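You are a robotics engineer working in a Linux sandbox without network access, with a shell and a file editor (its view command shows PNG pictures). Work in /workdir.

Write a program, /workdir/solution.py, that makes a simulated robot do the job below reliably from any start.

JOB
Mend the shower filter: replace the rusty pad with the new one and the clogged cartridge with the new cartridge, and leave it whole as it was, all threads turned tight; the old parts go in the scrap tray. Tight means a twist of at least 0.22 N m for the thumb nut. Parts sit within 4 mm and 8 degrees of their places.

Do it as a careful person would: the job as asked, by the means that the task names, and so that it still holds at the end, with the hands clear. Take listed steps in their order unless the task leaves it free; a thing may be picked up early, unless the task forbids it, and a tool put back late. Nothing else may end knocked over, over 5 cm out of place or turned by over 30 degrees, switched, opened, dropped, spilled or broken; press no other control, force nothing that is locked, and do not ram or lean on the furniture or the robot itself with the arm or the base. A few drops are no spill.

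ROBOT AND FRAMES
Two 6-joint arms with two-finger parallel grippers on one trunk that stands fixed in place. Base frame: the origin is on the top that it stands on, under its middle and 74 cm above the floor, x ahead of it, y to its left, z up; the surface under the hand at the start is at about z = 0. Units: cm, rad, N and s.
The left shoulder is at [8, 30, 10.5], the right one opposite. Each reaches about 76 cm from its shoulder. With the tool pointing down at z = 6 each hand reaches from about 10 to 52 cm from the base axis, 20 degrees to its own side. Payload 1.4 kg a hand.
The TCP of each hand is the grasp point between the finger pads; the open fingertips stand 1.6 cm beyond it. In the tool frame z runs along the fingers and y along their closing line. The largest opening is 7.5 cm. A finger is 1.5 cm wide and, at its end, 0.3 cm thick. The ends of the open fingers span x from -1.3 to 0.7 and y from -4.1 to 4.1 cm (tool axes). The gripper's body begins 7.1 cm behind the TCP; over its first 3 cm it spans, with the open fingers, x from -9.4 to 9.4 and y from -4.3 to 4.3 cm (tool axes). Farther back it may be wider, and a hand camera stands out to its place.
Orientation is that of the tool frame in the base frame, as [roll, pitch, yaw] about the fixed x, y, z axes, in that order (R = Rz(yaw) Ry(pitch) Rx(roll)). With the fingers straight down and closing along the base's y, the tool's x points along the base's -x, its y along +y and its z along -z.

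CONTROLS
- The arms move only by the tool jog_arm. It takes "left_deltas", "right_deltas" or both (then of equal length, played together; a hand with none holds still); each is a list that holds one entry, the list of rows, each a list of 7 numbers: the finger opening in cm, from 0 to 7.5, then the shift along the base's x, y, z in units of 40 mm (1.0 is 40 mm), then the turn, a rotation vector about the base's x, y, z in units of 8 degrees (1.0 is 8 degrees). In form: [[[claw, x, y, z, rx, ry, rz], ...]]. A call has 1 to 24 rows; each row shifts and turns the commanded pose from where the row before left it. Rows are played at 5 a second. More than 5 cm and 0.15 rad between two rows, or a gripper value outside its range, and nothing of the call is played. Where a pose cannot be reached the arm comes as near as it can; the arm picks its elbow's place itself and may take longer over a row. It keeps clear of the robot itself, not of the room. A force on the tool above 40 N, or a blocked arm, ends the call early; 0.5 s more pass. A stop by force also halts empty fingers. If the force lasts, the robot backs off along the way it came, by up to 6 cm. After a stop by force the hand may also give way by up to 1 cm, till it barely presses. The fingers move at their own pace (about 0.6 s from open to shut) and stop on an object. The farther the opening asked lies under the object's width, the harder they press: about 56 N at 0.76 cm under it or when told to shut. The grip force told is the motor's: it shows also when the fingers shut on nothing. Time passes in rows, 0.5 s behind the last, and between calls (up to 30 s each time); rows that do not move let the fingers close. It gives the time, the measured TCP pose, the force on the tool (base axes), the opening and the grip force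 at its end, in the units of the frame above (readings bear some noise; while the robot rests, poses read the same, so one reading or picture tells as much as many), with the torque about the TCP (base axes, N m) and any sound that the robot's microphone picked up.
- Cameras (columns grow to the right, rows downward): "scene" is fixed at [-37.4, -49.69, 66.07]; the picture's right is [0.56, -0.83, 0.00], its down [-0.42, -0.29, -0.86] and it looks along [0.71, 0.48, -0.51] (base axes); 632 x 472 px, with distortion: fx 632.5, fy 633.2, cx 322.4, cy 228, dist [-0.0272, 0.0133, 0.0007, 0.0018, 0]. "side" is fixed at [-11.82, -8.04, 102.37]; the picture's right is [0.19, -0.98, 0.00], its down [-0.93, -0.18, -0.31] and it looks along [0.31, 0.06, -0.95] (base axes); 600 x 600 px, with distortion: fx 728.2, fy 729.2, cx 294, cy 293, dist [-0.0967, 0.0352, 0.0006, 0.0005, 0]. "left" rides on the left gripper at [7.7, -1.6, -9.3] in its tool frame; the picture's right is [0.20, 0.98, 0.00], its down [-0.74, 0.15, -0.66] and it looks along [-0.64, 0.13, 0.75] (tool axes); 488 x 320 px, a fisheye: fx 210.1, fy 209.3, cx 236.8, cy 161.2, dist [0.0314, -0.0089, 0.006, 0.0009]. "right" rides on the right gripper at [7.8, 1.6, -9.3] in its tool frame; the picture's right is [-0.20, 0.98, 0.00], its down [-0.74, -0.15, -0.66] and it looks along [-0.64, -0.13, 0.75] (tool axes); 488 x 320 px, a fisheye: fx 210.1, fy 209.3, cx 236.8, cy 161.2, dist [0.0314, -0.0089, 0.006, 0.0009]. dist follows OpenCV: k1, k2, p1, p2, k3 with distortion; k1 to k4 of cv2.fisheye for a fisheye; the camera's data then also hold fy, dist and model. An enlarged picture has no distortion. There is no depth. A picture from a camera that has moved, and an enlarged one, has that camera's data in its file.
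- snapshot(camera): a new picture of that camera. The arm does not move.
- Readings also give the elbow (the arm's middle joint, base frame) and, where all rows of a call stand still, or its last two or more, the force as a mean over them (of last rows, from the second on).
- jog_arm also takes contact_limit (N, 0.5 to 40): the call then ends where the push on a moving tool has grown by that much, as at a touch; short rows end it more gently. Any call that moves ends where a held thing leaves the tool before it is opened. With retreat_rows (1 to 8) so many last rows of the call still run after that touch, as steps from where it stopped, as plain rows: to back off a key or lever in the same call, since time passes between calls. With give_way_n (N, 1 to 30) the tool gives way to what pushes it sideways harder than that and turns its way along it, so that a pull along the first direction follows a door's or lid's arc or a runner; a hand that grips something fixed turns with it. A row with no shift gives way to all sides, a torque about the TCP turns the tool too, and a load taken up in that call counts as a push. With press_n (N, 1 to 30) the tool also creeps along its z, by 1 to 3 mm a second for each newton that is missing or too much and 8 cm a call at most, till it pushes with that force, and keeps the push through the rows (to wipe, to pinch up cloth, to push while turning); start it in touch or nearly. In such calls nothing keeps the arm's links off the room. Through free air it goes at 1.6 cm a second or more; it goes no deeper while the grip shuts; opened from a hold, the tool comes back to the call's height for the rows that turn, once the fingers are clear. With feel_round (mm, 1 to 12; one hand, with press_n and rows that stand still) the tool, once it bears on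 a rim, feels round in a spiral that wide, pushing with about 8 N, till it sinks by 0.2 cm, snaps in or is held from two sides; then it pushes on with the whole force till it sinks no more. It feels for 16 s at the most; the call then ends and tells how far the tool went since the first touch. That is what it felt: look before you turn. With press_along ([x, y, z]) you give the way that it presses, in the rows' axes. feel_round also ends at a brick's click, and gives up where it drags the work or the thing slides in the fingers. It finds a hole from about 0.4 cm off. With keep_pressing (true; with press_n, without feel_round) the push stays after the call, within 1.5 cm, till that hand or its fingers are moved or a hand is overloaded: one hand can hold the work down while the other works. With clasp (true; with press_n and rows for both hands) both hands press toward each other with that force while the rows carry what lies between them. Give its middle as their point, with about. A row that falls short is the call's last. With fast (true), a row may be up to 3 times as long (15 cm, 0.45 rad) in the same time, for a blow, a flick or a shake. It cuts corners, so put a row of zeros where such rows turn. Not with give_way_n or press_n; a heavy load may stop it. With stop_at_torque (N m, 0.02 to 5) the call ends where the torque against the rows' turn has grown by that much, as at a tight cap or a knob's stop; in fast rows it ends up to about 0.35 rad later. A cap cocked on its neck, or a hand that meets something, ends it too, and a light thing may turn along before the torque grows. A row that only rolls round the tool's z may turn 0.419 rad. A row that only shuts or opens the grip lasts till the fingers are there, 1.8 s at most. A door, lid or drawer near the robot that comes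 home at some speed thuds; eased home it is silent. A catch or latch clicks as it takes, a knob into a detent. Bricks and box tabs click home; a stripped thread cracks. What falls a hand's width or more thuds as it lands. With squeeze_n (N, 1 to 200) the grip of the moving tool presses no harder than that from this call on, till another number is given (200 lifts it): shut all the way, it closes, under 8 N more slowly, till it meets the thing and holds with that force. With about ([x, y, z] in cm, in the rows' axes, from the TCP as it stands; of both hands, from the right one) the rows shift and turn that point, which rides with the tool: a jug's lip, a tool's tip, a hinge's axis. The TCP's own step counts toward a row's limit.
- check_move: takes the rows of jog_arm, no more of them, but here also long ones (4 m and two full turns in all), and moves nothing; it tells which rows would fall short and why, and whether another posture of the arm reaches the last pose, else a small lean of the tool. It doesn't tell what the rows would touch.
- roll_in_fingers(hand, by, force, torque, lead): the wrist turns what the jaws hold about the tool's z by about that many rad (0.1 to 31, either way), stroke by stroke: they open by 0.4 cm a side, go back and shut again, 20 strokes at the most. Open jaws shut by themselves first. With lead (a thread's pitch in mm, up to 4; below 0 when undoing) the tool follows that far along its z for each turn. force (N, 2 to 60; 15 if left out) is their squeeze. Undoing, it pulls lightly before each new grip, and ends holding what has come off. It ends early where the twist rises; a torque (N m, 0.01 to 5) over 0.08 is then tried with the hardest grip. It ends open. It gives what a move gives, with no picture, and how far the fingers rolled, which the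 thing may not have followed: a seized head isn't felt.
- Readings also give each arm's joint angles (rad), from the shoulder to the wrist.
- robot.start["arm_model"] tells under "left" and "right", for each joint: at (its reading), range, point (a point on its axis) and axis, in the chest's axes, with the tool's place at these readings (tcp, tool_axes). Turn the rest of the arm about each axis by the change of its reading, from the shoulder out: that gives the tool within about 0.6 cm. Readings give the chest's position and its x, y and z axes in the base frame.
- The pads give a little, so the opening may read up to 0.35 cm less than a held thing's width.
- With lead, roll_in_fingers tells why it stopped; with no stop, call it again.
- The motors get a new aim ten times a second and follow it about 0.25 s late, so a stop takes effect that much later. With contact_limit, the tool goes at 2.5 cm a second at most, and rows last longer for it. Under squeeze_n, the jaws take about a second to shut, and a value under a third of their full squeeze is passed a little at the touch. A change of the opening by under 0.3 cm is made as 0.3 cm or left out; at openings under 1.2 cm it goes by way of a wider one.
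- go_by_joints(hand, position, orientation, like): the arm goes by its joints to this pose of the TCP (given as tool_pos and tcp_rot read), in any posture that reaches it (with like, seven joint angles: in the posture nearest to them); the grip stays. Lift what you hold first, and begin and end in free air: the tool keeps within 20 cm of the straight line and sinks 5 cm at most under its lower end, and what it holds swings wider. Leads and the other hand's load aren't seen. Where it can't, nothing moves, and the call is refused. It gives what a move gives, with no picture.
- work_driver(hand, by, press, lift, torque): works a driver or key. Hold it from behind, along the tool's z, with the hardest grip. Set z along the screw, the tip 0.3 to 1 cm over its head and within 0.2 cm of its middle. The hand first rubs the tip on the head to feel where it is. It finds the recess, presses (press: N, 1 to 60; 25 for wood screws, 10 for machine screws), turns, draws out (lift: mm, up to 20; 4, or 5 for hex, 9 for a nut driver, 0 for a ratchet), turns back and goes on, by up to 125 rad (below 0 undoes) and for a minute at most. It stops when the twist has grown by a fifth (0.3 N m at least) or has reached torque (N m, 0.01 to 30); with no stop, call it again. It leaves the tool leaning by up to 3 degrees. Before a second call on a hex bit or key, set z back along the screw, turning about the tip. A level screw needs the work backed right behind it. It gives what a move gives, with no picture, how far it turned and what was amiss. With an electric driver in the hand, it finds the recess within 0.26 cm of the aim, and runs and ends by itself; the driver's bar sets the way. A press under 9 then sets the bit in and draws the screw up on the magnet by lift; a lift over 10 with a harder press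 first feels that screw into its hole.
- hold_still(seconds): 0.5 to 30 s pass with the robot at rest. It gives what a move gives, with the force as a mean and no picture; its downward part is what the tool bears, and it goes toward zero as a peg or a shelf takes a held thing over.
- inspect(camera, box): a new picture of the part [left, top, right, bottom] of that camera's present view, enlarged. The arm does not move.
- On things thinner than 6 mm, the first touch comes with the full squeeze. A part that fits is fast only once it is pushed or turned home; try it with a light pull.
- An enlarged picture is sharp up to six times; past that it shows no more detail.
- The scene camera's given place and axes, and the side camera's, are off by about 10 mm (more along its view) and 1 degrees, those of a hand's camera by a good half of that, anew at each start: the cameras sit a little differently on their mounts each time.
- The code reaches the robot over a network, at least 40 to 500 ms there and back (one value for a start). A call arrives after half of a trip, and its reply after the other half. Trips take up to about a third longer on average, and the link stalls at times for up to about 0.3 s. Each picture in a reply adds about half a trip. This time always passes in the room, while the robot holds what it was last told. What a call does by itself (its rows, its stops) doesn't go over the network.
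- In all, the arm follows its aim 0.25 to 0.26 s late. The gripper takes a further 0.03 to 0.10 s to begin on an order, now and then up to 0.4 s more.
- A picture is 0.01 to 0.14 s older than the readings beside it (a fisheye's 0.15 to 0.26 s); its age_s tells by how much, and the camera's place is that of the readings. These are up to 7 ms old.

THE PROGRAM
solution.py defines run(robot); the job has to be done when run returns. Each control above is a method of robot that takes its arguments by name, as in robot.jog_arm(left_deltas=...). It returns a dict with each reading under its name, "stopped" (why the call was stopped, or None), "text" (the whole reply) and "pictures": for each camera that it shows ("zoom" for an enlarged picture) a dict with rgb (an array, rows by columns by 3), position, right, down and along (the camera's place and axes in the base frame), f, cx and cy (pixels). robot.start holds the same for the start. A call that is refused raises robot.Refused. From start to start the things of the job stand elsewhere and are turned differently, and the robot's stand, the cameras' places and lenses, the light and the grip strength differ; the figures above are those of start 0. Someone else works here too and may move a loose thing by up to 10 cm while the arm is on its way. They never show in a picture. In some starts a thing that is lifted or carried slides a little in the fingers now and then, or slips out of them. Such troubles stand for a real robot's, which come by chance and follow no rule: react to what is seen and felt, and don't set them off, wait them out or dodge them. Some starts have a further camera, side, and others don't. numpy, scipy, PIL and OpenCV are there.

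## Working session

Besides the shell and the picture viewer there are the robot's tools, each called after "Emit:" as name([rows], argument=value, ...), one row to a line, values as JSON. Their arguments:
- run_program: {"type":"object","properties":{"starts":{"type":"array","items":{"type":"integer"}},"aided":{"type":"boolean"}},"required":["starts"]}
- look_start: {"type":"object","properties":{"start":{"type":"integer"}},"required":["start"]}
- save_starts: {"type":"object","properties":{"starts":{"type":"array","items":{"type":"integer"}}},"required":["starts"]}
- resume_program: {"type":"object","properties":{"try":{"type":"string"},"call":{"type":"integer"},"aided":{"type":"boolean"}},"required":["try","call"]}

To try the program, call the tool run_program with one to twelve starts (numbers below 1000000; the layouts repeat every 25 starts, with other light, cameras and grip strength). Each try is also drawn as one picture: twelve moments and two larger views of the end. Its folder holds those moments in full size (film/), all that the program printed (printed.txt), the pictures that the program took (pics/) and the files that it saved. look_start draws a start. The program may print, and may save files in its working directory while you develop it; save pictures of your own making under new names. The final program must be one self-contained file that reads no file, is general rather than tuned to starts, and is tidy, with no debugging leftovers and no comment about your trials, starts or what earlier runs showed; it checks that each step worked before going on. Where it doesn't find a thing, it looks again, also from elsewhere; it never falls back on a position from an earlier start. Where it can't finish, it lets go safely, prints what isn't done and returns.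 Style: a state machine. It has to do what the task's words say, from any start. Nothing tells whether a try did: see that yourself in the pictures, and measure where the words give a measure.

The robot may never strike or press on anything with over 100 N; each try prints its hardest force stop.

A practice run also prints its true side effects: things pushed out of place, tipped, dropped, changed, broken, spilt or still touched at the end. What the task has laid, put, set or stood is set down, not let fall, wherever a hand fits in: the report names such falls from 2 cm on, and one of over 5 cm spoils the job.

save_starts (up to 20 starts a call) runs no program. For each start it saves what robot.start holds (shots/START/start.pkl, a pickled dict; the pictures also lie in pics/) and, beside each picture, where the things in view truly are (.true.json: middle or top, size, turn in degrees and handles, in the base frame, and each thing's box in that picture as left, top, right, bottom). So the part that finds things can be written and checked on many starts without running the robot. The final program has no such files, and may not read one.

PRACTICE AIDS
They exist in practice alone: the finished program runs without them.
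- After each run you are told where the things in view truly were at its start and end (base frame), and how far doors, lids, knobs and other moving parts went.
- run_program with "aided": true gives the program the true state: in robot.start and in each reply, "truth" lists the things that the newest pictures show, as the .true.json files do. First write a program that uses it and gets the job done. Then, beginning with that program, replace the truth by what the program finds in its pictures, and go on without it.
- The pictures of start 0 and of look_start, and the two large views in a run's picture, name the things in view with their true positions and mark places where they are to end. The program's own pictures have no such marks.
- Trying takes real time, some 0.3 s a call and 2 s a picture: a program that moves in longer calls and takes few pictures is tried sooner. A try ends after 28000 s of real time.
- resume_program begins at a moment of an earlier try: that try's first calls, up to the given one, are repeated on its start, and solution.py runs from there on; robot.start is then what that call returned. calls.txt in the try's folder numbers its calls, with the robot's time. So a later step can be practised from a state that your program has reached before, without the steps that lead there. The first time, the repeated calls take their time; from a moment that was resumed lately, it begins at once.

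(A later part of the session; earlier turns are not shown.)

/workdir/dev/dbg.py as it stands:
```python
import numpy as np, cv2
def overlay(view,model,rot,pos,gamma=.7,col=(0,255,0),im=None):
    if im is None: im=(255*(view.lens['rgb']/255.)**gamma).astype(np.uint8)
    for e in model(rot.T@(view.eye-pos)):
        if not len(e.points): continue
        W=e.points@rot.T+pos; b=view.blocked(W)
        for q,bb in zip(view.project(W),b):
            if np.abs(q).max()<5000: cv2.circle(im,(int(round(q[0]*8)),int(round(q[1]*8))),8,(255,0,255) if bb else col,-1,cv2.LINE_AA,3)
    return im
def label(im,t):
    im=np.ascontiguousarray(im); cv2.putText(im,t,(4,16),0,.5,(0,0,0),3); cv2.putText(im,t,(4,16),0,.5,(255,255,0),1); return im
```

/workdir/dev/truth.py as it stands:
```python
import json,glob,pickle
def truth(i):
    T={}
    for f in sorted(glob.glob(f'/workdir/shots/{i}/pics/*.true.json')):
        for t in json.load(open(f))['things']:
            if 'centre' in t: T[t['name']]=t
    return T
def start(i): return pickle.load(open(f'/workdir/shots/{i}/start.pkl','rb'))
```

```bash
cd /workdir/dev && cat src/50_room.py src/60_arm.py
```

```text
# ---------------------------------------------------------------- what stands in the way

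@dataclass
class Post:
    """An upright cylinder that stands on the table."""
    pos: np.ndarray
    radius: float
    top: float

    def distance(self, points):
        out, above = length(points[..., :2] - self.pos[:2]) - self.radius, points[..., 2] - self.top
        return np.hypot(np.maximum(out, 0), np.maximum(above, 0)) + np.minimum(np.maximum(out, above), 0)


class Block:
    """A convex body, given in its own frame by its faces (outward normal, a point on the face)."""

    def __init__(self, faces, rot, pos):
        normals, points = (np.array(column, float) for column in zip(*faces))
        self.normals = unit(normals) @ rot.T
        self.levels = (self.normals * (points @ rot.T + pos)).sum(1)

    def distance(self, points):
        return (points @ self.normals.T - self.levels).max(-1)

    def hides(self, points, eye):
        near, far = self.normals @ eye - self.levels, points @ self.normals.T - self.levels
        crossing = near / np.where(np.abs(near - far) < 1e-9, 1e-9, near - far)
        first = np.where(near > 0, np.where(far < 0, crossing, np.inf), 0).max(-1)
        return first < np.where((near <= 0) & (far > 0), crossing, 1).min(-1)


@dataclass
class Balls:
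    centres: np.ndarray
    radii: np.ndarray

    def distance(self, points):
        return (length(points[..., None, :] - self.centres) - self.radii).min(-1)


def box(low, high, yaw, pos):
    return Block([(-axis, low) for axis in np.eye(3)] + [(axis, high) for axis in np.eye(3)], about_z(yaw), pos)


def leaflet_block(yaw, pos):
    low, high = (-10, -21.5, 0), (10, 21.5, 26.8)
    faces = [(-axis, low) for axis in np.eye(3)] + [(axis, high) for axis in np.eye(3)]
    return Block(faces + [((-26.5, 0, 15.15), low)], about_z(yaw), pos)


def finger_blocks(width, rot, pos):
    return [Block([((0, -s, 0), (0, s * width / 2, 0)), ((1, 0, 0), (0.65, 0, 0)), ((0, 0, 1), (0, 0, 1.75)),
                   ((-3.1, 0, 2.63), (-0.9, 0, 1.65)), ((0, s, 0.3), (0, s * (width / 2 + 0.42), 1.6))], rot, pos)
            for s in (-1, 1)]


def hand_balls(width, camera_y):
    """Balls (x, y, z, radius) in the tool's frame that fill fingers, gripper and camera."""
    finger = [(0.25, 0.17, 1.3, 0.33), (-0.55, 0.17, 1.3, 0.33), (0.05, 0.3, 0.1, 0.55), (-1.6, 0.3, -0.1, 0.55),
              (-0.1, 0.5, -1.5, 0.7), (-3.0, 0.6, -1.9, 0.75), (-0.5, 1.0, -3.8, 1.2), (-5.2, 1.0, -3.7, 1.2),
              (-8.3, 1.0, -4.7, 1.2)]
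    balls = [(x, s * (width / 2 + y), z, radius) for x, y, z, radius in finger for s in (-1, 1)]
    balls += [(x, y, -7.7, 1.9) for x in (-1.2, -4.45, -7.7) for y in (-2.7, 0, 2.7)]
    balls += [(-4.45, 0, -12, 3.2), (-4.45, 0, -16.4, 3.8), (1, camera_y / 2, -12.4, 1.2), (4.5, camera_y, -11.8, 1.5),
              (8.5, camera_y, -10.2, 2.4)]
    return np.array(balls)


def cheapest_path(nodes, scale, unease, blocked):
    """A chain of free straight legs from the first node to the second; legs are tested only as they are wanted."""
    points = nodes * scale
    spans = length(points[:, None] - points) + 1e-6
    costs, free = spans ** 1.1 * (1 + unease[:, None] + unease) + 2, set()
    for _ in range(120):
        totals, previous = dijkstra(costs, indices=1, return_predecessors=True)
        if not np.isfinite(totals[0]):
            return None
        path = [0]
        while path[-1] != 1:
            path.append(previous[path[-1]])
        for a, b in set(zip(path, path[1:])) - free:
            steps = np.linspace(nodes[a], nodes[b], int(spans[a, b] / 1.2) + 2)
            hits = steps[blocked(steps)]
            if len(hits):
                away = length(points - hits[len(hits) // 2] * scale)
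                costs *= np.where((away[:, None] + away) ** 2 - spans ** 2 < 4 * 2.5 ** 2, 1.6, 1)
                costs[a, b] = costs[b, a] = np.inf
            else:
                free.add((a, b))
        if free >= set(zip(path, path[1:])):
            return nodes[path]
    return None


# ---------------------------------------------------------------- an arm

OPEN = 7.5
CLEARANCE = 1.8
JOINT_MARGIN = 0.04
DRAG = np.array([3.0, 6.0, 5.0, 3.5, 4.5, 3.5]) * 1e-3     # how far friction holds each joint behind its aim
STANCE_SCALE = np.array([30, 1, 1, 12, 15, 15])
NO_LOAD = np.zeros((0, 4))


class Arm:
    """An arm with its hand camera. It moves between stances: (bearing, radius, height, yaw, tilt, lean) of the
    tool about the arm's foot, the yaw being counted from the bearing."""

    def __init__(self, robot, side, obstacles):
        self.robot, self.side, self.obstacles = robot, side, obstacles
        self.chain = Chain(robot.start, side)
        self.foot = at_height(self.chain.points[0], 0)
        self.inward = -np.sign(self.foot[1])
        self.q, self.slack, self.drag = self.chain.zero, np.zeros(6), np.zeros(6)
        self.claw, self.load, self.load_width = OPEN, NO_LOAD, 0.0
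        self.random = np.random.default_rng(0)
        self.note(robot.start)
        self.lens = robot.start["pictures"][side]
        view = View(self.lens)
        self.calibration = Calibration(self.chain, (view.eye - self.read_pos) @ self.read_rot, view.axes @ self.read_rot)

    # ---- readings

    def note(self, reply):
        def reading(name):
            return np.array(reply[f"{self.side}_{name}"], float)
        self.read_pos, self.read_rot = reading("tool_pos"), Rotation.from_euler("xyz", reading("tcp_rot")).as_matrix()
        q = solve_joints(self.chain.walk, self.read_pos, self.read_rot, reading("joint angles")[JOINTS])[0]
        self.q, self.slack = q, np.clip(self.slack + (q - self.q) / 0.004, -1, 1)
        self.width, self.torque = float(reading("width")), reading("torque")
        self.force = reading("mean force" if f"{self.side}_mean force" in reply else "force")

    def walk(self, q):
        return self.calibration.walk(q, self.slack)

    def pose(self):
        return self.walk(self.q)[:2]

    # ---- pictures

    def view(self, picture):
        (pos, rot), (eye, axes) = self.pose(), self.calibration.mount()
        view, fingers = View(picture, pos + rot @ eye, axes @ rot.T), finger_blocks(self.width, rot, pos)
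        view.blocked = lambda points: np.any([finger.hides(points, view.eye) for finger in fingers], 0)
        return view

    def snapshot(self):
        return self.view(self.robot.snapshot(camera=self.side)["pictures"][self.side])

    def zoom(self, point, radius):
        """An enlarged picture of what lies within radius of the point."""
        view = self.view(self.lens)
        half = max(25.0, view.f * np.arctan(radius / length(point - view.eye)))
        size = np.array(view.rgb.shape[1::-1])
        middle = np.clip(view.project(point), 20, size - 20)
        frame = [int(v) for v in (*np.maximum(middle - half, 0), *np.minimum(middle + half, size))]
        return self.view(self.robot.inspect(camera=self.side, box=frame)["pictures"]["zoom"])

    # ---- stances

    def stance(self, pos, rot):
        away = pos - self.foot
        turned = inverse(about_z(heading(away))) @ rot @ DOWN
        angles = Rotation.from_matrix(turned.reshape(-1, 3, 3)).as_euler("ZYX").reshape(pos.shape) * [1, 1, -1]
        return np.concatenate([np.stack([heading(away), length(away[..., :2]), pos[..., 2]], -1), angles], -1)

    def pose_at(self, stances):
        bearing, radius, z, yaw, tilt, lean = np.moveaxis(stances, -1, 0)
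        pos = self.foot + np.stack([radius * np.cos(bearing), radius * np.sin(bearing), z], -1)
        return pos, tool_rot(bearing + yaw, tilt, lean)

    def yaw_at(self, point):
        """The tool's yaw, counted from the point's bearing."""
        return wrap(heading(self.pose()[1][:, 1]) - np.pi / 2 - heading(point - self.foot))

    def reach(self, stances):
        """The joint readings at these stances, and how far they stay from the joints' limits."""
        guess = np.broadcast_to(self.chain.zero, stances.shape) * [0, 1, 1, 1, 1, 0]
        guess[..., 0], guess[..., 5] = stances[..., 0], -stances[..., 3]
        q, solved = solve_joints(self.walk, *self.pose_at(stances), guess)
        return q, np.where(solved, self.chain.margin(q), -1.0)

    def limb_balls(self, joints, upper_arm):
        """The centres of the balls that fill the upper arm, or the forearm and wrist."""
        ends = [(1, 2, 6)] if upper_arm else [(2, 3, 6), (3, 4, 2)]
        return np.concatenate([joints[..., a, None, :] + np.linspace(0, 1, count)[:, None]
                               * (joints[..., b, None, :] - joints[..., a, None, :]) for a, b, count in ends], -2)

    def hand(self, width=None, load=None):
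        balls = hand_balls(self.width if width is None else width, self.calibration.eye[1])
        return np.vstack([balls, self.load if load is None else load])

    def body(self):
        """The arm as an obstacle."""
        pos, rot, joints, _ = self.walk(self.q)
        hand = self.hand()[self.hand()[:, 3] > 0.6]
        limbs = np.vstack([self.limb_balls(joints, True), self.limb_balls(joints, False)])
        return Balls(np.vstack([hand[:, :3] @ rot.T + pos, limbs]), np.r_[hand[:, 3] + 1.5, np.full(len(limbs), 6.0)])

    def clearance(self, stances, obstacles, hand=None):
        """The hand's gap to the obstacles and to its own upper arm, and the joints' margin, at these stances."""
        hand = self.hand() if hand is None else hand
        q, margin = self.reach(stances)
        pos, rot, joints, _ = self.walk(q)
        centres = hand[:, :3] @ inverse(rot) + pos[..., None, :]
        upper_arm, forearm = self.limb_balls(joints, True), self.limb_balls(joints, False)
        gap = (length(centres[..., None, :] - upper_arm[..., None, :, :]).min(-1) - hand[:, 3] - 4.0).min(-1)
        centres, radii = np.concatenate([centres, forearm], -2), np.r_[hand[:, 3], np.full(forearm.shape[-2], 4.2)]
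        for obstacle in obstacles:
            gap = np.minimum(gap, (obstacle.distance(centres) - radii).min(-1))
        return gap, margin

    def viewpoints(self, target, tilts, distances):
        """Free stances from which the camera has the target in the clear part of its picture."""
        grid = np.meshgrid(deg(tilts), deg(np.arange(-110, 111, 22)), distances, deg([14, 24]))
        tilt, yaw, distance, offset = (values.reshape(-1, 1) for values in grid)
        eye, axes = self.calibration.mount()
        rot = tool_rot(heading(target - self.foot) + yaw[:, 0], tilt[:, 0])
        stances = self.stance(target - apply(rot, eye + distance * (np.cos(offset) * axes[2] - np.sin(offset) * axes[1])), rot)
        gap, margin = self.clearance(stances, self.obstacles(self))
        return stances[(gap > 3) & (margin > 0.08) & (stances[:, 1] > 13) & (stances[:, 2] > 13)]

    def route(self, goal):
        """Stances that lead to the goal clear of everything; a load is kept low and upright where it can be."""
        start, obstacles = self.stance(*self.pose()), self.obstacles(self)
        ends = np.array([start, goal])
        gaps, margins = self.clearance(ends, obstacles)
        if gaps[1] < 0 or margins[1] < 0:
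            raise Trouble(f"the {self.side} arm cannot go there")

        def blocked(stances):
            away = length((stances[:, None] - ends) * STANCE_SCALE)
            gap, margin = self.clearance(stances, obstacles)
            return ((gap < np.minimum(CLEARANCE, (gaps - 0.15 + 0.2 * away).min(1)))
                    | (margin < np.minimum(JOINT_MARGIN, (margins - 0.01 + 0.003 * away).min(1))))

        for count, scatter in ((0, 0.0), (200, 0.6), (400, 1.0), (600, 1.5), (900, 1.5)):
            mixes = 1.6 * self.random.random((count, 1)) + self.random.normal(-0.3, 0.25, (count, 6))
            noise = self.random.normal(0, scatter, (count, 6)) * [0.22, 7, 8, 0.6, 0.3, 0]
            noise[:, 2] = np.abs(noise[:, 2])
            nodes = start + np.clip(mixes, 0, 1) * (goal - start) + noise * (self.random.random((count, 6)) < 0.6)
            nodes[::6, 2], nodes[::6, 4] = self.random.uniform(18, 26, len(nodes[::6])), deg(-25)
            nodes = np.vstack([ends, nodes[~blocked(nodes)]] if count else [ends])
            unease = (0.04 * nodes[:, 2] + 3 * np.abs(nodes[:, 4] - goal[4])) * bool(len(self.load))
            path = cheapest_path(nodes, STANCE_SCALE, unease, blocked)
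            if path is not None:
                return path
        raise Trouble(f"the {self.side} arm finds no free way")

    # ---- motion

    def jog(self, rows, **limits):
        """Plays rows of (shift, turn); returns why the robot stopped them, if it did."""
        rows = [[float(self.claw), *map(float, row[:3] / 4), *map(float, row[3:] / deg(8))] for row in rows]
        for i in range(0, len(rows), 24):
            reply = self.robot.jog_arm(**{self.side + "_deltas": [rows[i:i + 24]]}, **limits)
            self.note(reply)
            if len(self.load) and self.width < self.load_width - 0.7:
                raise Slipped(f"the {self.side} hand has lost its load")
            if reply["stopped"]:
                return reply["stopped"]
        return None

    def follow(self, pos, rot, step=3.0, turn_step=0.12, rest=1, **limits):
        """Goes through closely spaced poses, of which the first is about the present one, easing in and out."""
        q = solve_joints(self.walk, pos, rot, self.reach(self.stance(pos, rot))[0])[0]
        q = np.vstack([self.q, np.clip(q, self.chain.low, self.chain.high)])
        pos, rot = self.chain.walk(q)[:2]
        spans = np.maximum(length(np.diff(pos, axis=0)) / step, length(turn_of(rot[1:] @ inverse(rot[:-1]))) / turn_step)
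        times = np.r_[0, np.cumsum(spans)]
        count = int(times[-1]) + (3 if times[-1] > 2 else 1)
        pace = np.minimum(np.minimum(np.arange(1, count + 1), np.arange(count, 0, -1)), 2.5)
        moments = np.r_[0, np.cumsum(pace)] / pace.sum() * times[-1]
        q = np.stack([np.interp(moments, times, column) for column in q.T], -1)
        drags = [self.drag]
        for change in np.diff(q, axis=0):
            drags.append(np.clip(drags[-1] + 2 * change, -DRAG, DRAG))
        pos, rot = self.chain.walk(q + drags - self.drag)[:2]
        self.drag = drags[-1]
        rows = np.c_[np.diff(pos, axis=0), turn_of(rot[1:] @ inverse(rot[:-1]))]
        return self.jog(np.vstack([rows, np.zeros((rest, 6))]), **limits)

    def line(self, pos, rot=None, **options):
        """Goes straight to a pose."""
        here, facing = self.pose()
        swing = np.zeros(3) if rot is None else turn_of(rot @ facing.T)
        shares = np.linspace(0, 1, int(length(pos - here) + 10 * length(swing)) + 2)[:, None]
        return self.follow(here + shares * (pos - here), turn(shares * swing) @ facing, **options)

    def settle(self, pos, rot, tolerance=0.1, tries=6):
        """Corrects what the soft joints have left undone."""
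        for _ in range(tries):
            here, facing = self.pose()
            if length(pos - here) < tolerance and length(turn_of(rot @ facing.T)) < 0.01 + 0.1 * tolerance:
                break
            self.line(pos, rot, step=1.5, rest=0)

    def rise(self, height, **options):
        stopped = self.line(self.pose()[0] + height * UP, **options)
        if stopped:
            raise Trouble(f"the {self.side} arm was stopped: {stopped}")

    def swing(self, axis, yaw, rise=0.0, **options):
        """Goes round an upright axis to this yaw."""
        pos, rot = self.pose()
        shares = np.linspace(0, 1, 30)
        turns = about_z(shares * (yaw - self.yaw_at(axis)))
        return self.follow(axis + apply(turns, pos - axis) + np.outer(shares * rise, UP), turns @ rot, **options)

    def travel(self, pos, rot):
        corners = self.route(self.stance(pos, rot))
        stances = np.vstack([np.linspace(a, b, 25) for a, b in zip(corners, corners[1:])])
        stopped = self.follow(*self.pose_at(stances), step=2.5 if len(self.load) else 3.8)
        if stopped:
            raise Trouble(f"the {self.side} arm was stopped on its way: {stopped}")

    def travel_to(self, stance):
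        if length((self.stance(*self.pose()) - stance) * STANCE_SCALE) > 4:
            self.travel(*self.pose_at(np.array(stance)))

    def grip(self, opening, squeeze=200):
        self.claw, self.load = min(opening, OPEN), NO_LOAD
        self.jog(np.zeros((1, 6)), squeeze_n=squeeze)
```

```bash
cd /workdir/dev && cat src/65_bench.py
```

```text
# ---------------------------------------------------------------- the parts, and the bench that they stand on

TIP = 16.3                  # the height of the rod's end
TRAY_FLOOR = 0.4
PITCH = 0.125
YAWS = deg(np.arange(-135, 136, 15))
TABLE_MIDDLE, TABLE_SPAN = np.array([22.0, 0.0, 0.0]), (28, 54)
LOOKOUTS = [(0.6, 17, 22, 0, -0.31, 0), (1.25, 17, 22, 0, -0.31, 0), (-0.1, 17, 22, 0, -0.31, 0),
            (1.6, 19, 21, 0, -0.12, 0), (0.9, 20, 21, 0, -0.12, 0), (0.2, 20, 21, 0, -0.12, 0), (-0.6, 19, 21, 0, -0.2, 0)]
REST = (-0.7, 20, 24, 0, -0.4, 0)


@dataclass
class Hold:
    """A part's pose in the tool's frame."""
    rot: np.ndarray
    pos: np.ndarray

    def tool(self, arm, base, yaw):
        """The tool's pose that stands the part upright on base; the yaw is counted from the base's bearing."""
        rot = about_z(heading(base - arm.foot) + yaw) @ self.rot.T
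        return base - apply(rot, self.pos), rot


@dataclass(eq=False)
class Part:
    """A round part. Its base is the middle of its underside; its place is rod, table, tray, hand or unknown."""
    name: str
    model: object
    radius: float
    height: float
    seat: float             # the height of its base on the rod
    grip: float             # how far above its base the finger tips take it
    squeeze: float
    rod_tilts: tuple        # the tool's tilts, in degrees, that keep the gripper clear of the rod
    tilts: tuple
    place: str = "rod"
    base: np.ndarray = None
    soft: bool = False

    @property
    def opening(self):
        return 2 * self.radius + 1.7

    @property
    def size(self):
        return np.hypot(self.radius, self.height / 2)

    def hold(self, tilt):
        rot = tool_rot(0.0, deg(tilt)).T
        return Hold(rot, [-0.18 - 0.76 * deg(tilt), 0, 1.6] - self.grip * rot[:, 2])

    def hover(self, place):
        """How far above its grip the hand, full or empty, is clear of the place."""
        if place == "rod":
            return max(TIP + 1.3 - self.seat, self.height - self.grip + 1.6)
        return max(self.height - self.grip + 2.4, 4.6 if place == "tray" else 3.0)

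    def balls(self, hold):
        """Balls in the tool's frame that fill the held part."""
        radius = min(self.radius, self.height / 2)
        centres = np.vstack([circle(self.radius - radius, z, 8)[0] for z in np.linspace(radius, self.height - radius, 3)])
        centres = np.unique(centres.round(3), axis=0)
        return np.c_[centres @ hold.rot.T + hold.pos, np.full(len(centres), radius)]


def lean_of(rot):
    return np.arccos(min(1.0, rot[2, 2]))


def look_at(arm, part, base, span):
    """Where a part that stands upright within span of base truly is, or None."""
    view = arm.zoom(base + part.height / 2 * UP, 1.15 * part.size + span)
    start = slide(view, part.model, np.eye(3), base, span, frame=np.eye(3))
    fit = fit_edges(view, part.model, np.eye(3), start, [0.015, 0.015, 0.001, span, span, 0.3],
                    in_pixels(view, start, 0.3, 0.16, 0.09), (np.eye(3), base))
    good = fit.score > 0.55 and fit.count > 35 and lean_of(fit.rot) < deg(6) and abs(fit.pos[2] - base[2]) < 1.2
    return fit.pos if good else None


def look_in_fingers(arm, part, hold):
    """How the part now sits in the fingers, or None if the picture does not tell."""
    pos, rot = arm.pose()
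    frame, base = rot @ hold.rot, pos + rot @ hold.pos
    view = arm.zoom(base + part.height / 2 * frame[:, 2], 1.2 * part.size + 0.8)
    model = squashed(part.model, [1, (arm.width + 0.1) / (2 * part.radius), 1]) if part.soft else part.model
    both = np.kron(np.eye(2), frame)
    spread = both @ np.diag(np.array([0.03, 0.12, 0.001, 1.0, 0.12, 0.7]) ** 2) @ both.T
    pivot, fits = base + part.grip * frame[:, 2], []
    for angle, span in ((0, 0), (0, 1.2), (0.2, 1.2), (-0.2, 1.2), (0.4, 1.2), (-0.4, 1.2)):
        swing = turn(angle * frame[:, 1])
        start = pivot + swing @ (base - pivot)
        if span:
            start = slide(view, model, swing @ frame, start, span, frame=frame.T[[0, 2, 1]])
        fits.append(fit_edges(view, model, swing @ frame, start, spread, in_pixels(view, base, 0.3, 0.16, 0.09), (frame, base)))
        if fits[-1].score > 0.78:
            break
    fit = max(fits, key=lambda each: each.score)
    return Hold(rot.T @ fit.rot, rot.T @ (fit.pos - pos)) if fit.score > (0.72 if part.model is bell_model else 0.55) else None


class Bench:
    """What is known of the things on the table, and the looks that find it out."""

    def __init__(self, robot):
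        self.arms = [Arm(robot, side, self.obstacles) for side in ("left", "right")]
        self.site = self.tray = self.leaflet = None       # each (x, y, yaw)
        self.site_spread = [4.0, 4.0, 0.15]
        steep, any_tilt = (-25, -35), (-25, -35, -10, 20)
        self.parts = [
            Part("thumb nut", nut_model, 1.8, 1.8, 15.1, 0.9, 45, steep, steep + (-10,)),
            Part("sealing ring", ring_model, 1.3, 0.9, 14.2, 0.34, 12, steep, steep + (-10,)),
            Part("filter bell", bell_model, 2.9, 10.2, 4.0, 5.5, 25, (-30, -38), (-30, -38, -15)),
            Part("spreader disc", disc_model, 2.25, 1.2, 12.0, 0.38, 20, steep, steep + (-10,)),
            Part("clogged cartridge", cartridge_model, 2.2, 6.0, 6.0, 3.8, 18, steep, steep + (-10,)),
            Part("rusty pad", rusty_pad_model, 2.15, 2.0, 4.0, 0.45, 10, (20,), any_tilt, soft=True),
            Part("new pad", new_pad_model, 2.15, 2.0, 4.0, 0.45, 10, (20,), any_tilt, "unknown", soft=True),
            Part("new cartridge", cartridge_model, 2.2, 6.0, 6.0, 3.8, 18, steep, steep + (-10,), "unknown")]

    # ---- what stands where

    def on_rod(self, z):
        return at_height(self.site, z)

    def filter_body(self):
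        if self.site is None:
            return []
        return [box((-4.5, -6, 0), (4.5, 6, 4), self.site[2], self.on_rod(0)), Post(self.site, 0.5, TIP),
                *[Post(self.site, part.radius, part.seat + part.height) for part in self.parts if part.place == "rod"]]

    def tray_body(self, hollow=False):
        if self.tray is None:
            return []
        return [box((7.0 if hollow else -7.5, -7.5, 0), (7.5, 7.5, 3), self.tray[2] + quarter * np.pi / 2, at_height(self.tray, 0))
                for quarter in range(4 if hollow else 1)]

    def furniture(self):
        leaflet = [] if self.leaflet is None else [leaflet_block(self.leaflet[2], at_height(self.leaflet, 0))]
        return [Post(np.zeros(3), 5.5, 80), *[Post(arm.foot, 5, 12) for arm in self.arms], *leaflet]

    def loose(self, but=None):
        return [Post(part.base, part.radius + 0.3, part.base[2] + part.height) for part in self.parts
                if part.place in ("table", "tray") and part is not but]

    def obstacles(self, arm):
        return [Block([(UP, 0 * UP)], np.eye(3), 0 * UP), *self.furniture(), *self.filter_body(), *self.tray_body(),
                *self.loose(), *[other.body() for other in self.arms if other is not arm]]

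    def go(self, arm, stance):
        """Takes the arm to a stance whose bearing counts toward the robot's middle."""
        arm.travel_to(np.array(stance) * [arm.inward, 1, 1, 1, 1, 1])

    def make_way(self, arm):
        for other in self.arms:
            if other is not arm:
                self.go(other, REST)

    # ---- calibration

    def recalibrate(self):
        site = np.zeros(3) if self.site is None else self.site
        site = calibrate([arm.calibration for arm in self.arms], site, self.site_spread)
        if self.site is not None:
            self.site = site

    def sight_fingers(self, arm):
        pos, rot = arm.pose()
        view, model = View(arm.zoom(pos + rot[:, 2], 5).lens, *arm.calibration.mount()), finger_model(OPEN)
        fit = fit_edges(view, model, np.eye(3), slide(view, model, np.eye(3), np.zeros(3), 1.6, 0.8), [0.01] * 3 + [0.7] * 3)
        if fit.score > 0.6:
            arm.calibration.add(None, None, view, fit, of_fingers=True)
            self.recalibrate()
        return fit.score > 0.6

    def sight_filter(self, arm, site=None):
        """Adds a sighting of the whole filter; the fewer the arm has, the farther it searches."""
        known = min(2, sum(not sighting.of_fingers for sighting in arm.calibration.sightings))
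        site = self.site if site is None else site
        view, foot = arm.zoom(at_height(site, 8), (15, 12, 11)[known]), at_height(site, 0)
        starts = [turn(k * deg(4) * axis) for axis in np.eye(3) for k in (-1, 1)] if known < 2 else []
        if self.site is None:
            starts += list(about_z(deg(np.arange(12, 180, 12))))
        best = None
        for start in [np.eye(3), *starts]:
            rot = start @ about_z(site[2])
            pos = slide(view, whole_filter_model, rot, foot, (8, 3, 1.5)[known], (4, 1.5, 0)[known])
            fit = fit_edges(view, whole_filter_model, rot, pos, [0.08] * 3 + [2] * 3, (14, 8, 4, 3))
            if best is None or fit.score > best.score:
                best = fit
            if best.score > 0.85:
                break
        if best.score < 0.72 or not min(best.shares) > 0.5:
            return False
        if self.site is None:
            self.site = at_height(best.pos + 8 * best.rot[:, 2], heading(best.rot[:, 0]))
        arm.calibration.add(arm.q, arm.slack, view, best)
        self.recalibrate()
        return True

    def find_filter(self):
        for stance in LOOKOUTS:
            for arm in self.arms:
                self.go(arm, stance)
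                guesses = scan(arm.snapshot(), crown_model, TABLE_MIDDLE, (20, 30), 0.6)
                if any(self.sight_filter(arm, base) for _, base, _ in guesses):
                    return
                self.go(arm, LOOKOUTS[0])
        raise Trouble("the filter is nowhere to be seen")

    def sight_from_afar(self, arm):
        """First sightings, from stances that are clear of whatever may stand on the table."""
        for shift, z, tilt in ((0, 23, -0.31), (0.5, 22, -0.2), (-0.6, 27, -0.4), (0.3, 26, -0.35), (-0.3, 21, -0.15)):
            bearing = heading(self.site - arm.foot) + shift * arm.inward
            eye = arm.pose_at(np.array([bearing, 9, z, 0, tilt, 0]))[0]
            arm.travel_to([bearing, 18, z, 1.3 * (heading(self.site - eye) - bearing), tilt, 0])
            if self.sight_filter(arm) and len(arm.calibration.sightings) > 3:
                return
        raise Trouble(f"the {arm.side} camera does not make out the filter")

    def sight_all_round(self, arm, count):
        """Further sightings, each from a posture as unlike the earlier ones as can be."""
        stances = arm.viewpoints(self.on_rod(8), [-35, -25, -12, 0, 20], [22, 26, 32, 40])
        postures = arm.reach(stances)[0]
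        tried = [sighting.q for sighting in arm.calibration.sightings if not sighting.of_fingers]
        for _ in range(count if len(stances) else 0):
            novelty = length((postures[:, None] - tried) * [2.5, 1, 1, 1, 1, 0.5]).min(1)
            best = np.argmax(novelty - 0.12 * length(postures - arm.q))
            tried.append(postures[best])
            arm.travel_to(stances[best])
            self.sight_filter(arm)

    # ---- finding things

    def find_square(self, view, model, centre, span, yaws, least):
        """The (x, y, yaw) of the tray or the leaflet in a picture, or None."""
        fits = []
        for _, pos, yaw in scan(view, model, centre, span, 1.2, yaws):
            fits.append(fit_edges(view, model, about_z(yaw), pos, [0.003, 0.003, 0.1, 1.5, 1.5, 0.1], in_pixels(view, pos, 2, 1, 0.6)))
        fits = [fit for fit in fits if fit.score * fit.count > least]
        if not fits:
            return None
        fit = max(fits, key=lambda each: each.score * each.count)
        return at_height(fit.pos, heading(fit.rot[:, 0]))

    def find_tray(self, view, centre=TABLE_MIDDLE, span=TABLE_SPAN):
        tray = self.find_square(view, tray_model, centre, span, deg(np.arange(-45, 45, 9)), 20)
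        if tray is not None:
            self.tray = tray
        return tray is not None

    def find_part(self, arm, view, part, centre=TABLE_MIDDLE, span=TABLE_SPAN):
        others = [*self.furniture(), *self.filter_body(), *self.loose(part)]
        for _, base, _ in scan(view, lambda eye: part.model(eye, 18), at_height(centre, 0), span, 0.45, count=5):
            if min(thing.distance(base + UP) for thing in others) > 0 and not self.behind_leaflet(base + UP, view.eye):
                base = look_at(arm, part, base, 1.2)
                if base is not None:
                    part.base, part.place = base, "table"
                    return True
        return False

    def behind_leaflet(self, point, eye):
        return self.leaflet is not None and leaflet_block(self.leaflet[2], at_height(self.leaflet, 0)).hides(point, eye)

    def missing(self):
        names = [name for name, pose in (("leaflet", self.leaflet), ("scrap tray", self.tray)) if pose is None]
        return names + [part.name for part in self.parts if part.place == "unknown"]

    def survey(self):
        """Looks over the table from one lookout after another, until nothing is missing."""
        for lookouts in (LOOKOUTS[:3], LOOKOUTS[3:]):
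            for arm in self.arms[::-1]:
                self.make_way(arm)
                for stance in lookouts:
                    self.go(arm, stance)
                    view = arm.snapshot()
                    if self.leaflet is None:
                        self.leaflet = self.find_square(view, leaflet_model, np.array([52, 0, 0]), (20, 32), deg(np.arange(-32, 33, 4)), 26)
                    if self.tray is None:
                        self.find_tray(view)
                    for part in self.parts:
                        if part.place == "unknown":
                            self.find_part(arm, view, part)
                    if not self.missing():
                        return
        raise Trouble("not to be seen: " + ", ".join(self.missing()))
```

```bash
cd /workdir/dev && cat src/70_plan.py && cat f1.py && cat harness.py
```

```text
# ---------------------------------------------------------------- which hand takes a part, how, and where to

@dataclass
class Move:
    part: Part
    arm: Arm
    hold: Hold
    goal: str
    target: np.ndarray


class Planner:
    def __init__(self, bench):
        self.bench, self.kept_free = bench, []

    def ease(self, arm, part, hold, bases, place):
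        """How well the hand gets at the part on each base from each of YAWS; minus infinity where it cannot."""
        bench = self.bench
        things = [*bench.furniture(), *bench.loose(part), *bench.tray_body(hollow=place == "tray")]
        things += [] if place == "rod" else bench.filter_body()
        heights = np.multiply.outer([0, part.hover(place)], UP)[:, None, None]
        stances = arm.stance(*hold.tool(arm, bases[:, None] + heights, YAWS))
        gap, margin = (each.min(0) for each in arm.clearance(stances, things, arm.hand(part.opening, NO_LOAD)))
        ease = np.minimum(gap, 3.5) + 10 * np.minimum(margin, 0.2) - 0.3 * np.abs(YAWS)
        return np.where((gap > 0.6) & (margin > 0.03), ease, -np.inf)

    def best_yaw(self, arm, part, hold, base, place):
        ease = self.ease(arm, part, hold, base[None], place)[0]
        if np.isinf(ease.max()):
            raise Trouble(f"the {arm.side} hand cannot get there with the {part.name}")
        return YAWS[ease.argmax()]

    def stroke(self, arm, nut, hold):
        """The widest range of yaws, up to a third of a turn, through which the hand can turn the nut, and its ease."""
        ease = self.ease(arm, nut, hold, self.bench.on_rod(nut.seat)[None], "rod")[0]
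        ranges = [(ease[i:i + steps + 1].min() + 0.6 * (steps - 8), YAWS[i], YAWS[i + steps])
                  for steps in range(3, 9) for i in range(len(YAWS) - steps)]
        return max(ranges)

    def spots(self, part, place):
        """Where the part may be put in this place, and what each spot is worth."""
        bench = self.bench
        if place == "rod":
            return bench.on_rod(part.seat)[None], np.zeros(1)
        if place == "tray":
            offsets = np.mgrid[-3.2:3.3:1.6, -3.2:3.3:1.6, 0:1].reshape(3, -1).T
            spots = offsets @ about_z(bench.tray[2]).T + at_height(bench.tray, TRAY_FLOOR)
            room = np.min([np.full(len(spots), 9.0)] + [thing.distance(spots) for thing in bench.loose(part)], 0) - part.radius
            first = not any(other.place == "tray" for other in bench.parts)
            return spots[room > 1], (0.5 * length(offsets) * (1 if first else -0.3))[room > 1]
        spots = np.mgrid[8:45:3.5, -42:43:3.5, 0:1].reshape(3, -1).T
        fixed = [*bench.furniture(), *bench.filter_body(), *bench.tray_body()]
        room = [thing.distance(spots + UP) - part.height / 2 for thing in fixed]
        room += [thing.distance(spots + UP) - max(part.height, thing.top) / 2 for thing in bench.loose(part) + self.kept_free]
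        room = np.min(room, 0) - part.radius
        worth = 0.6 * np.minimum(room, 5.5) - 0.04 * length(spots - bench.on_rod(0))
        return spots[room > 1], worth[room > 1]

    def rate(self, part, bases, place, wanted):
        """The ease for each arm and tilt, as far as wanted, at each base."""
        table = np.full((2, len(part.tilts), len(bases)), -np.inf)
        for a, t in np.argwhere(wanted):
            arm, tilt = self.bench.arms[a], part.tilts[t]
            near = length(bases - arm.foot) < 60
            if place == "rod" and tilt not in part.rod_tilts or not near.any():
                continue
            if place == "rod" and part.model is nut_model:
                table[a, t] = self.stroke(arm, part, part.hold(tilt))[0]
            else:
                table[a, t, near] = self.ease(arm, part, part.hold(tilt), bases[near], place).max(1)
        return table - 0.3 * np.arange(len(part.tilts))[:, None]

    def move(self, part, goal):
        """The move that takes the part to its goal or, where one grip cannot, to a spot where it is taken anew."""
        everything = np.ones((2, len(part.tilts)), bool)
        base = self.bench.on_rod(part.seat) if part.place == "rod" else part.base
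        source = self.rate(part, base[None], part.place, everything)
        spots, worth = self.spots(part, goal)
        target = self.rate(part, spots, goal, np.isfinite(source[..., 0]) if goal == "table" else everything)
        options = source + target + worth
        if np.isinf(options.max(initial=-np.inf)) and goal != "table":
            target, goal = (target + worth).max(-1, keepdims=True, initial=-np.inf), "table"
            spots, worth = self.spots(part, goal)
            stage = self.rate(part, spots, goal, np.isfinite(np.maximum(source, target))[..., 0])
            options = source + stage + (stage + target).max((0, 1)) + worth
        if np.isinf(options.max(initial=-np.inf)):
            return None
        a, t, spot = np.unravel_index(options.argmax(), options.shape)
        return Move(part, self.bench.arms[a], part.hold(part.tilts[t]), goal, spots[spot])


import sys,time
from sol import *
from truth import *
np.set_printoptions(precision=1,suppress=True,linewidth=200)
class R:
    def __init__(s,i): s.start=start(i)
def setup(i):
    T=truth(i); b=Bench(R(i)); c=lambda n: np.array(T[n]['centre'])*[1,1,0]
    b.site=c('filter bell'); b.tray=at_height(c('scrap tray'),deg(T['scrap tray']['yaw'])); b.leaflet=at_height(c('leaflet'),deg(T['leaflet']['yaw']+90))
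    for p in b.parts[6:]: p.base,p.place=c(p.name),'table'
    return b
if __name__=='__main__':
  for i in eval(sys.argv[1]):
    b=setup(i); P=Planner(b); nut,ring,bell,disc,oc,op,npad,nc=b.parts; t0=time.time(); out=[]
    m=P.move(bell,'table'); P.kept_free=[Post(m.target,bell.radius,bell.height)] if m else []
    for part,goal in [(nut,'table'),(ring,'table'),(bell,'table'),(disc,'table'),(oc,'tray'),(op,'tray'),(npad,'rod'),(nc,'rod'),(disc,'rod'),(bell,'rod'),(ring,'rod'),(nut,'rod')]:
        if part is bell: P.kept_free=[]
        for k in range(3):
            m=P.move(part,goal)
            if m is None: out.append('!!!'+part.name+'>'+goal); part.place=goal; part.base=np.array([90,90,0.]); break
            src=b.on_rod(part.seat) if part.place=='rod' else part.base
            e0=P.ease(m.arm,part,m.hold,src[None],part.place)[0]; e1=P.ease(m.arm,part,m.hold,m.target[None],m.goal)[0]
            tilt=round(np.degrees(m.arm.stance(*m.hold.tool(m.arm,src,0.))[4]))
            s='%s%s:%s%d(%.0f/%.1f,%.0f/%.1f)'%(part.name.split()[0][0],part.name.split()[1][:3],m.arm.side[0],tilt,np.degrees(YAWS[e0.argmax()]),e0.max(),np.degrees(YAWS[e1.argmax()]),e1.max())+('>%.0f,%.0f'%tuple(m.target[:2]) if m.goal=='table' else '')
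            if part is nut and goal=='table': s+=str(np.degrees(P.stroke(m.arm,nut,m.hold)[1:]))
            out.append(s); part.base,part.place=m.target,m.goal
            if m.goal==goal: break
    print(i,b.site[:2],'%.0fs'%(time.time()-t0),' '.join(out),flush=True)
"""dev harness: logging proxy, checkpoints, overlays"""
import sys,pickle,os,time,traceback; sys.path.insert(0,'/workdir/dev')
import numpy as np, cv2
import sol
from dbg import *
np.set_printoptions(precision=2,suppress=True,linewidth=220)
class Proxy:
    def __init__(s,robot): s.r=robot; s.start=robot.start; s.Refused=robot.Refused; s.n=0; s.log=[]; s.truth={}; s.last=robot.start; s.see(robot.start)
    def see(s,r):
        t=r.get('truth')
        if t:
            for x in (t if isinstance(t,list) else t.values()):
                if isinstance(x,dict) and 'centre' in x: s.truth[x['name']]=x
    def __getstate__(s): return dict(n=s.n,truth=s.truth)
    def __setstate__(s,d): s.__dict__.update(d)
    def attach(s,robot): s.r=robot; s.start=robot.start; s.Refused=robot.Refused; s.log=[]; s.last=robot.start
    def __getattr__(s,name):
        if name.startswith('_') or name in ('r','log','start'): raise AttributeError(name)
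        f=getattr(s.r,name)
        def call(**k):
            r=f(**k); s.n+=1; s.see(r); s.last=r
            s.log.append((s.n,name,k,{a:b for a,b in r.items() if a!='pictures'}))
            return r
        return call
    def T(s,n): return np.array(s.truth[n]['centre'],float)
VIEWS=[]
def keep(view,tag,**k): VIEWS.append(dict(pic=view.lens,eye=view.eye,axes=view.axes,tag=tag,**k))
def dump(p): pickle.dump(VIEWS,open('views.pkl','wb')); pickle.dump(p.log,open('calls.pkl','wb'))
```

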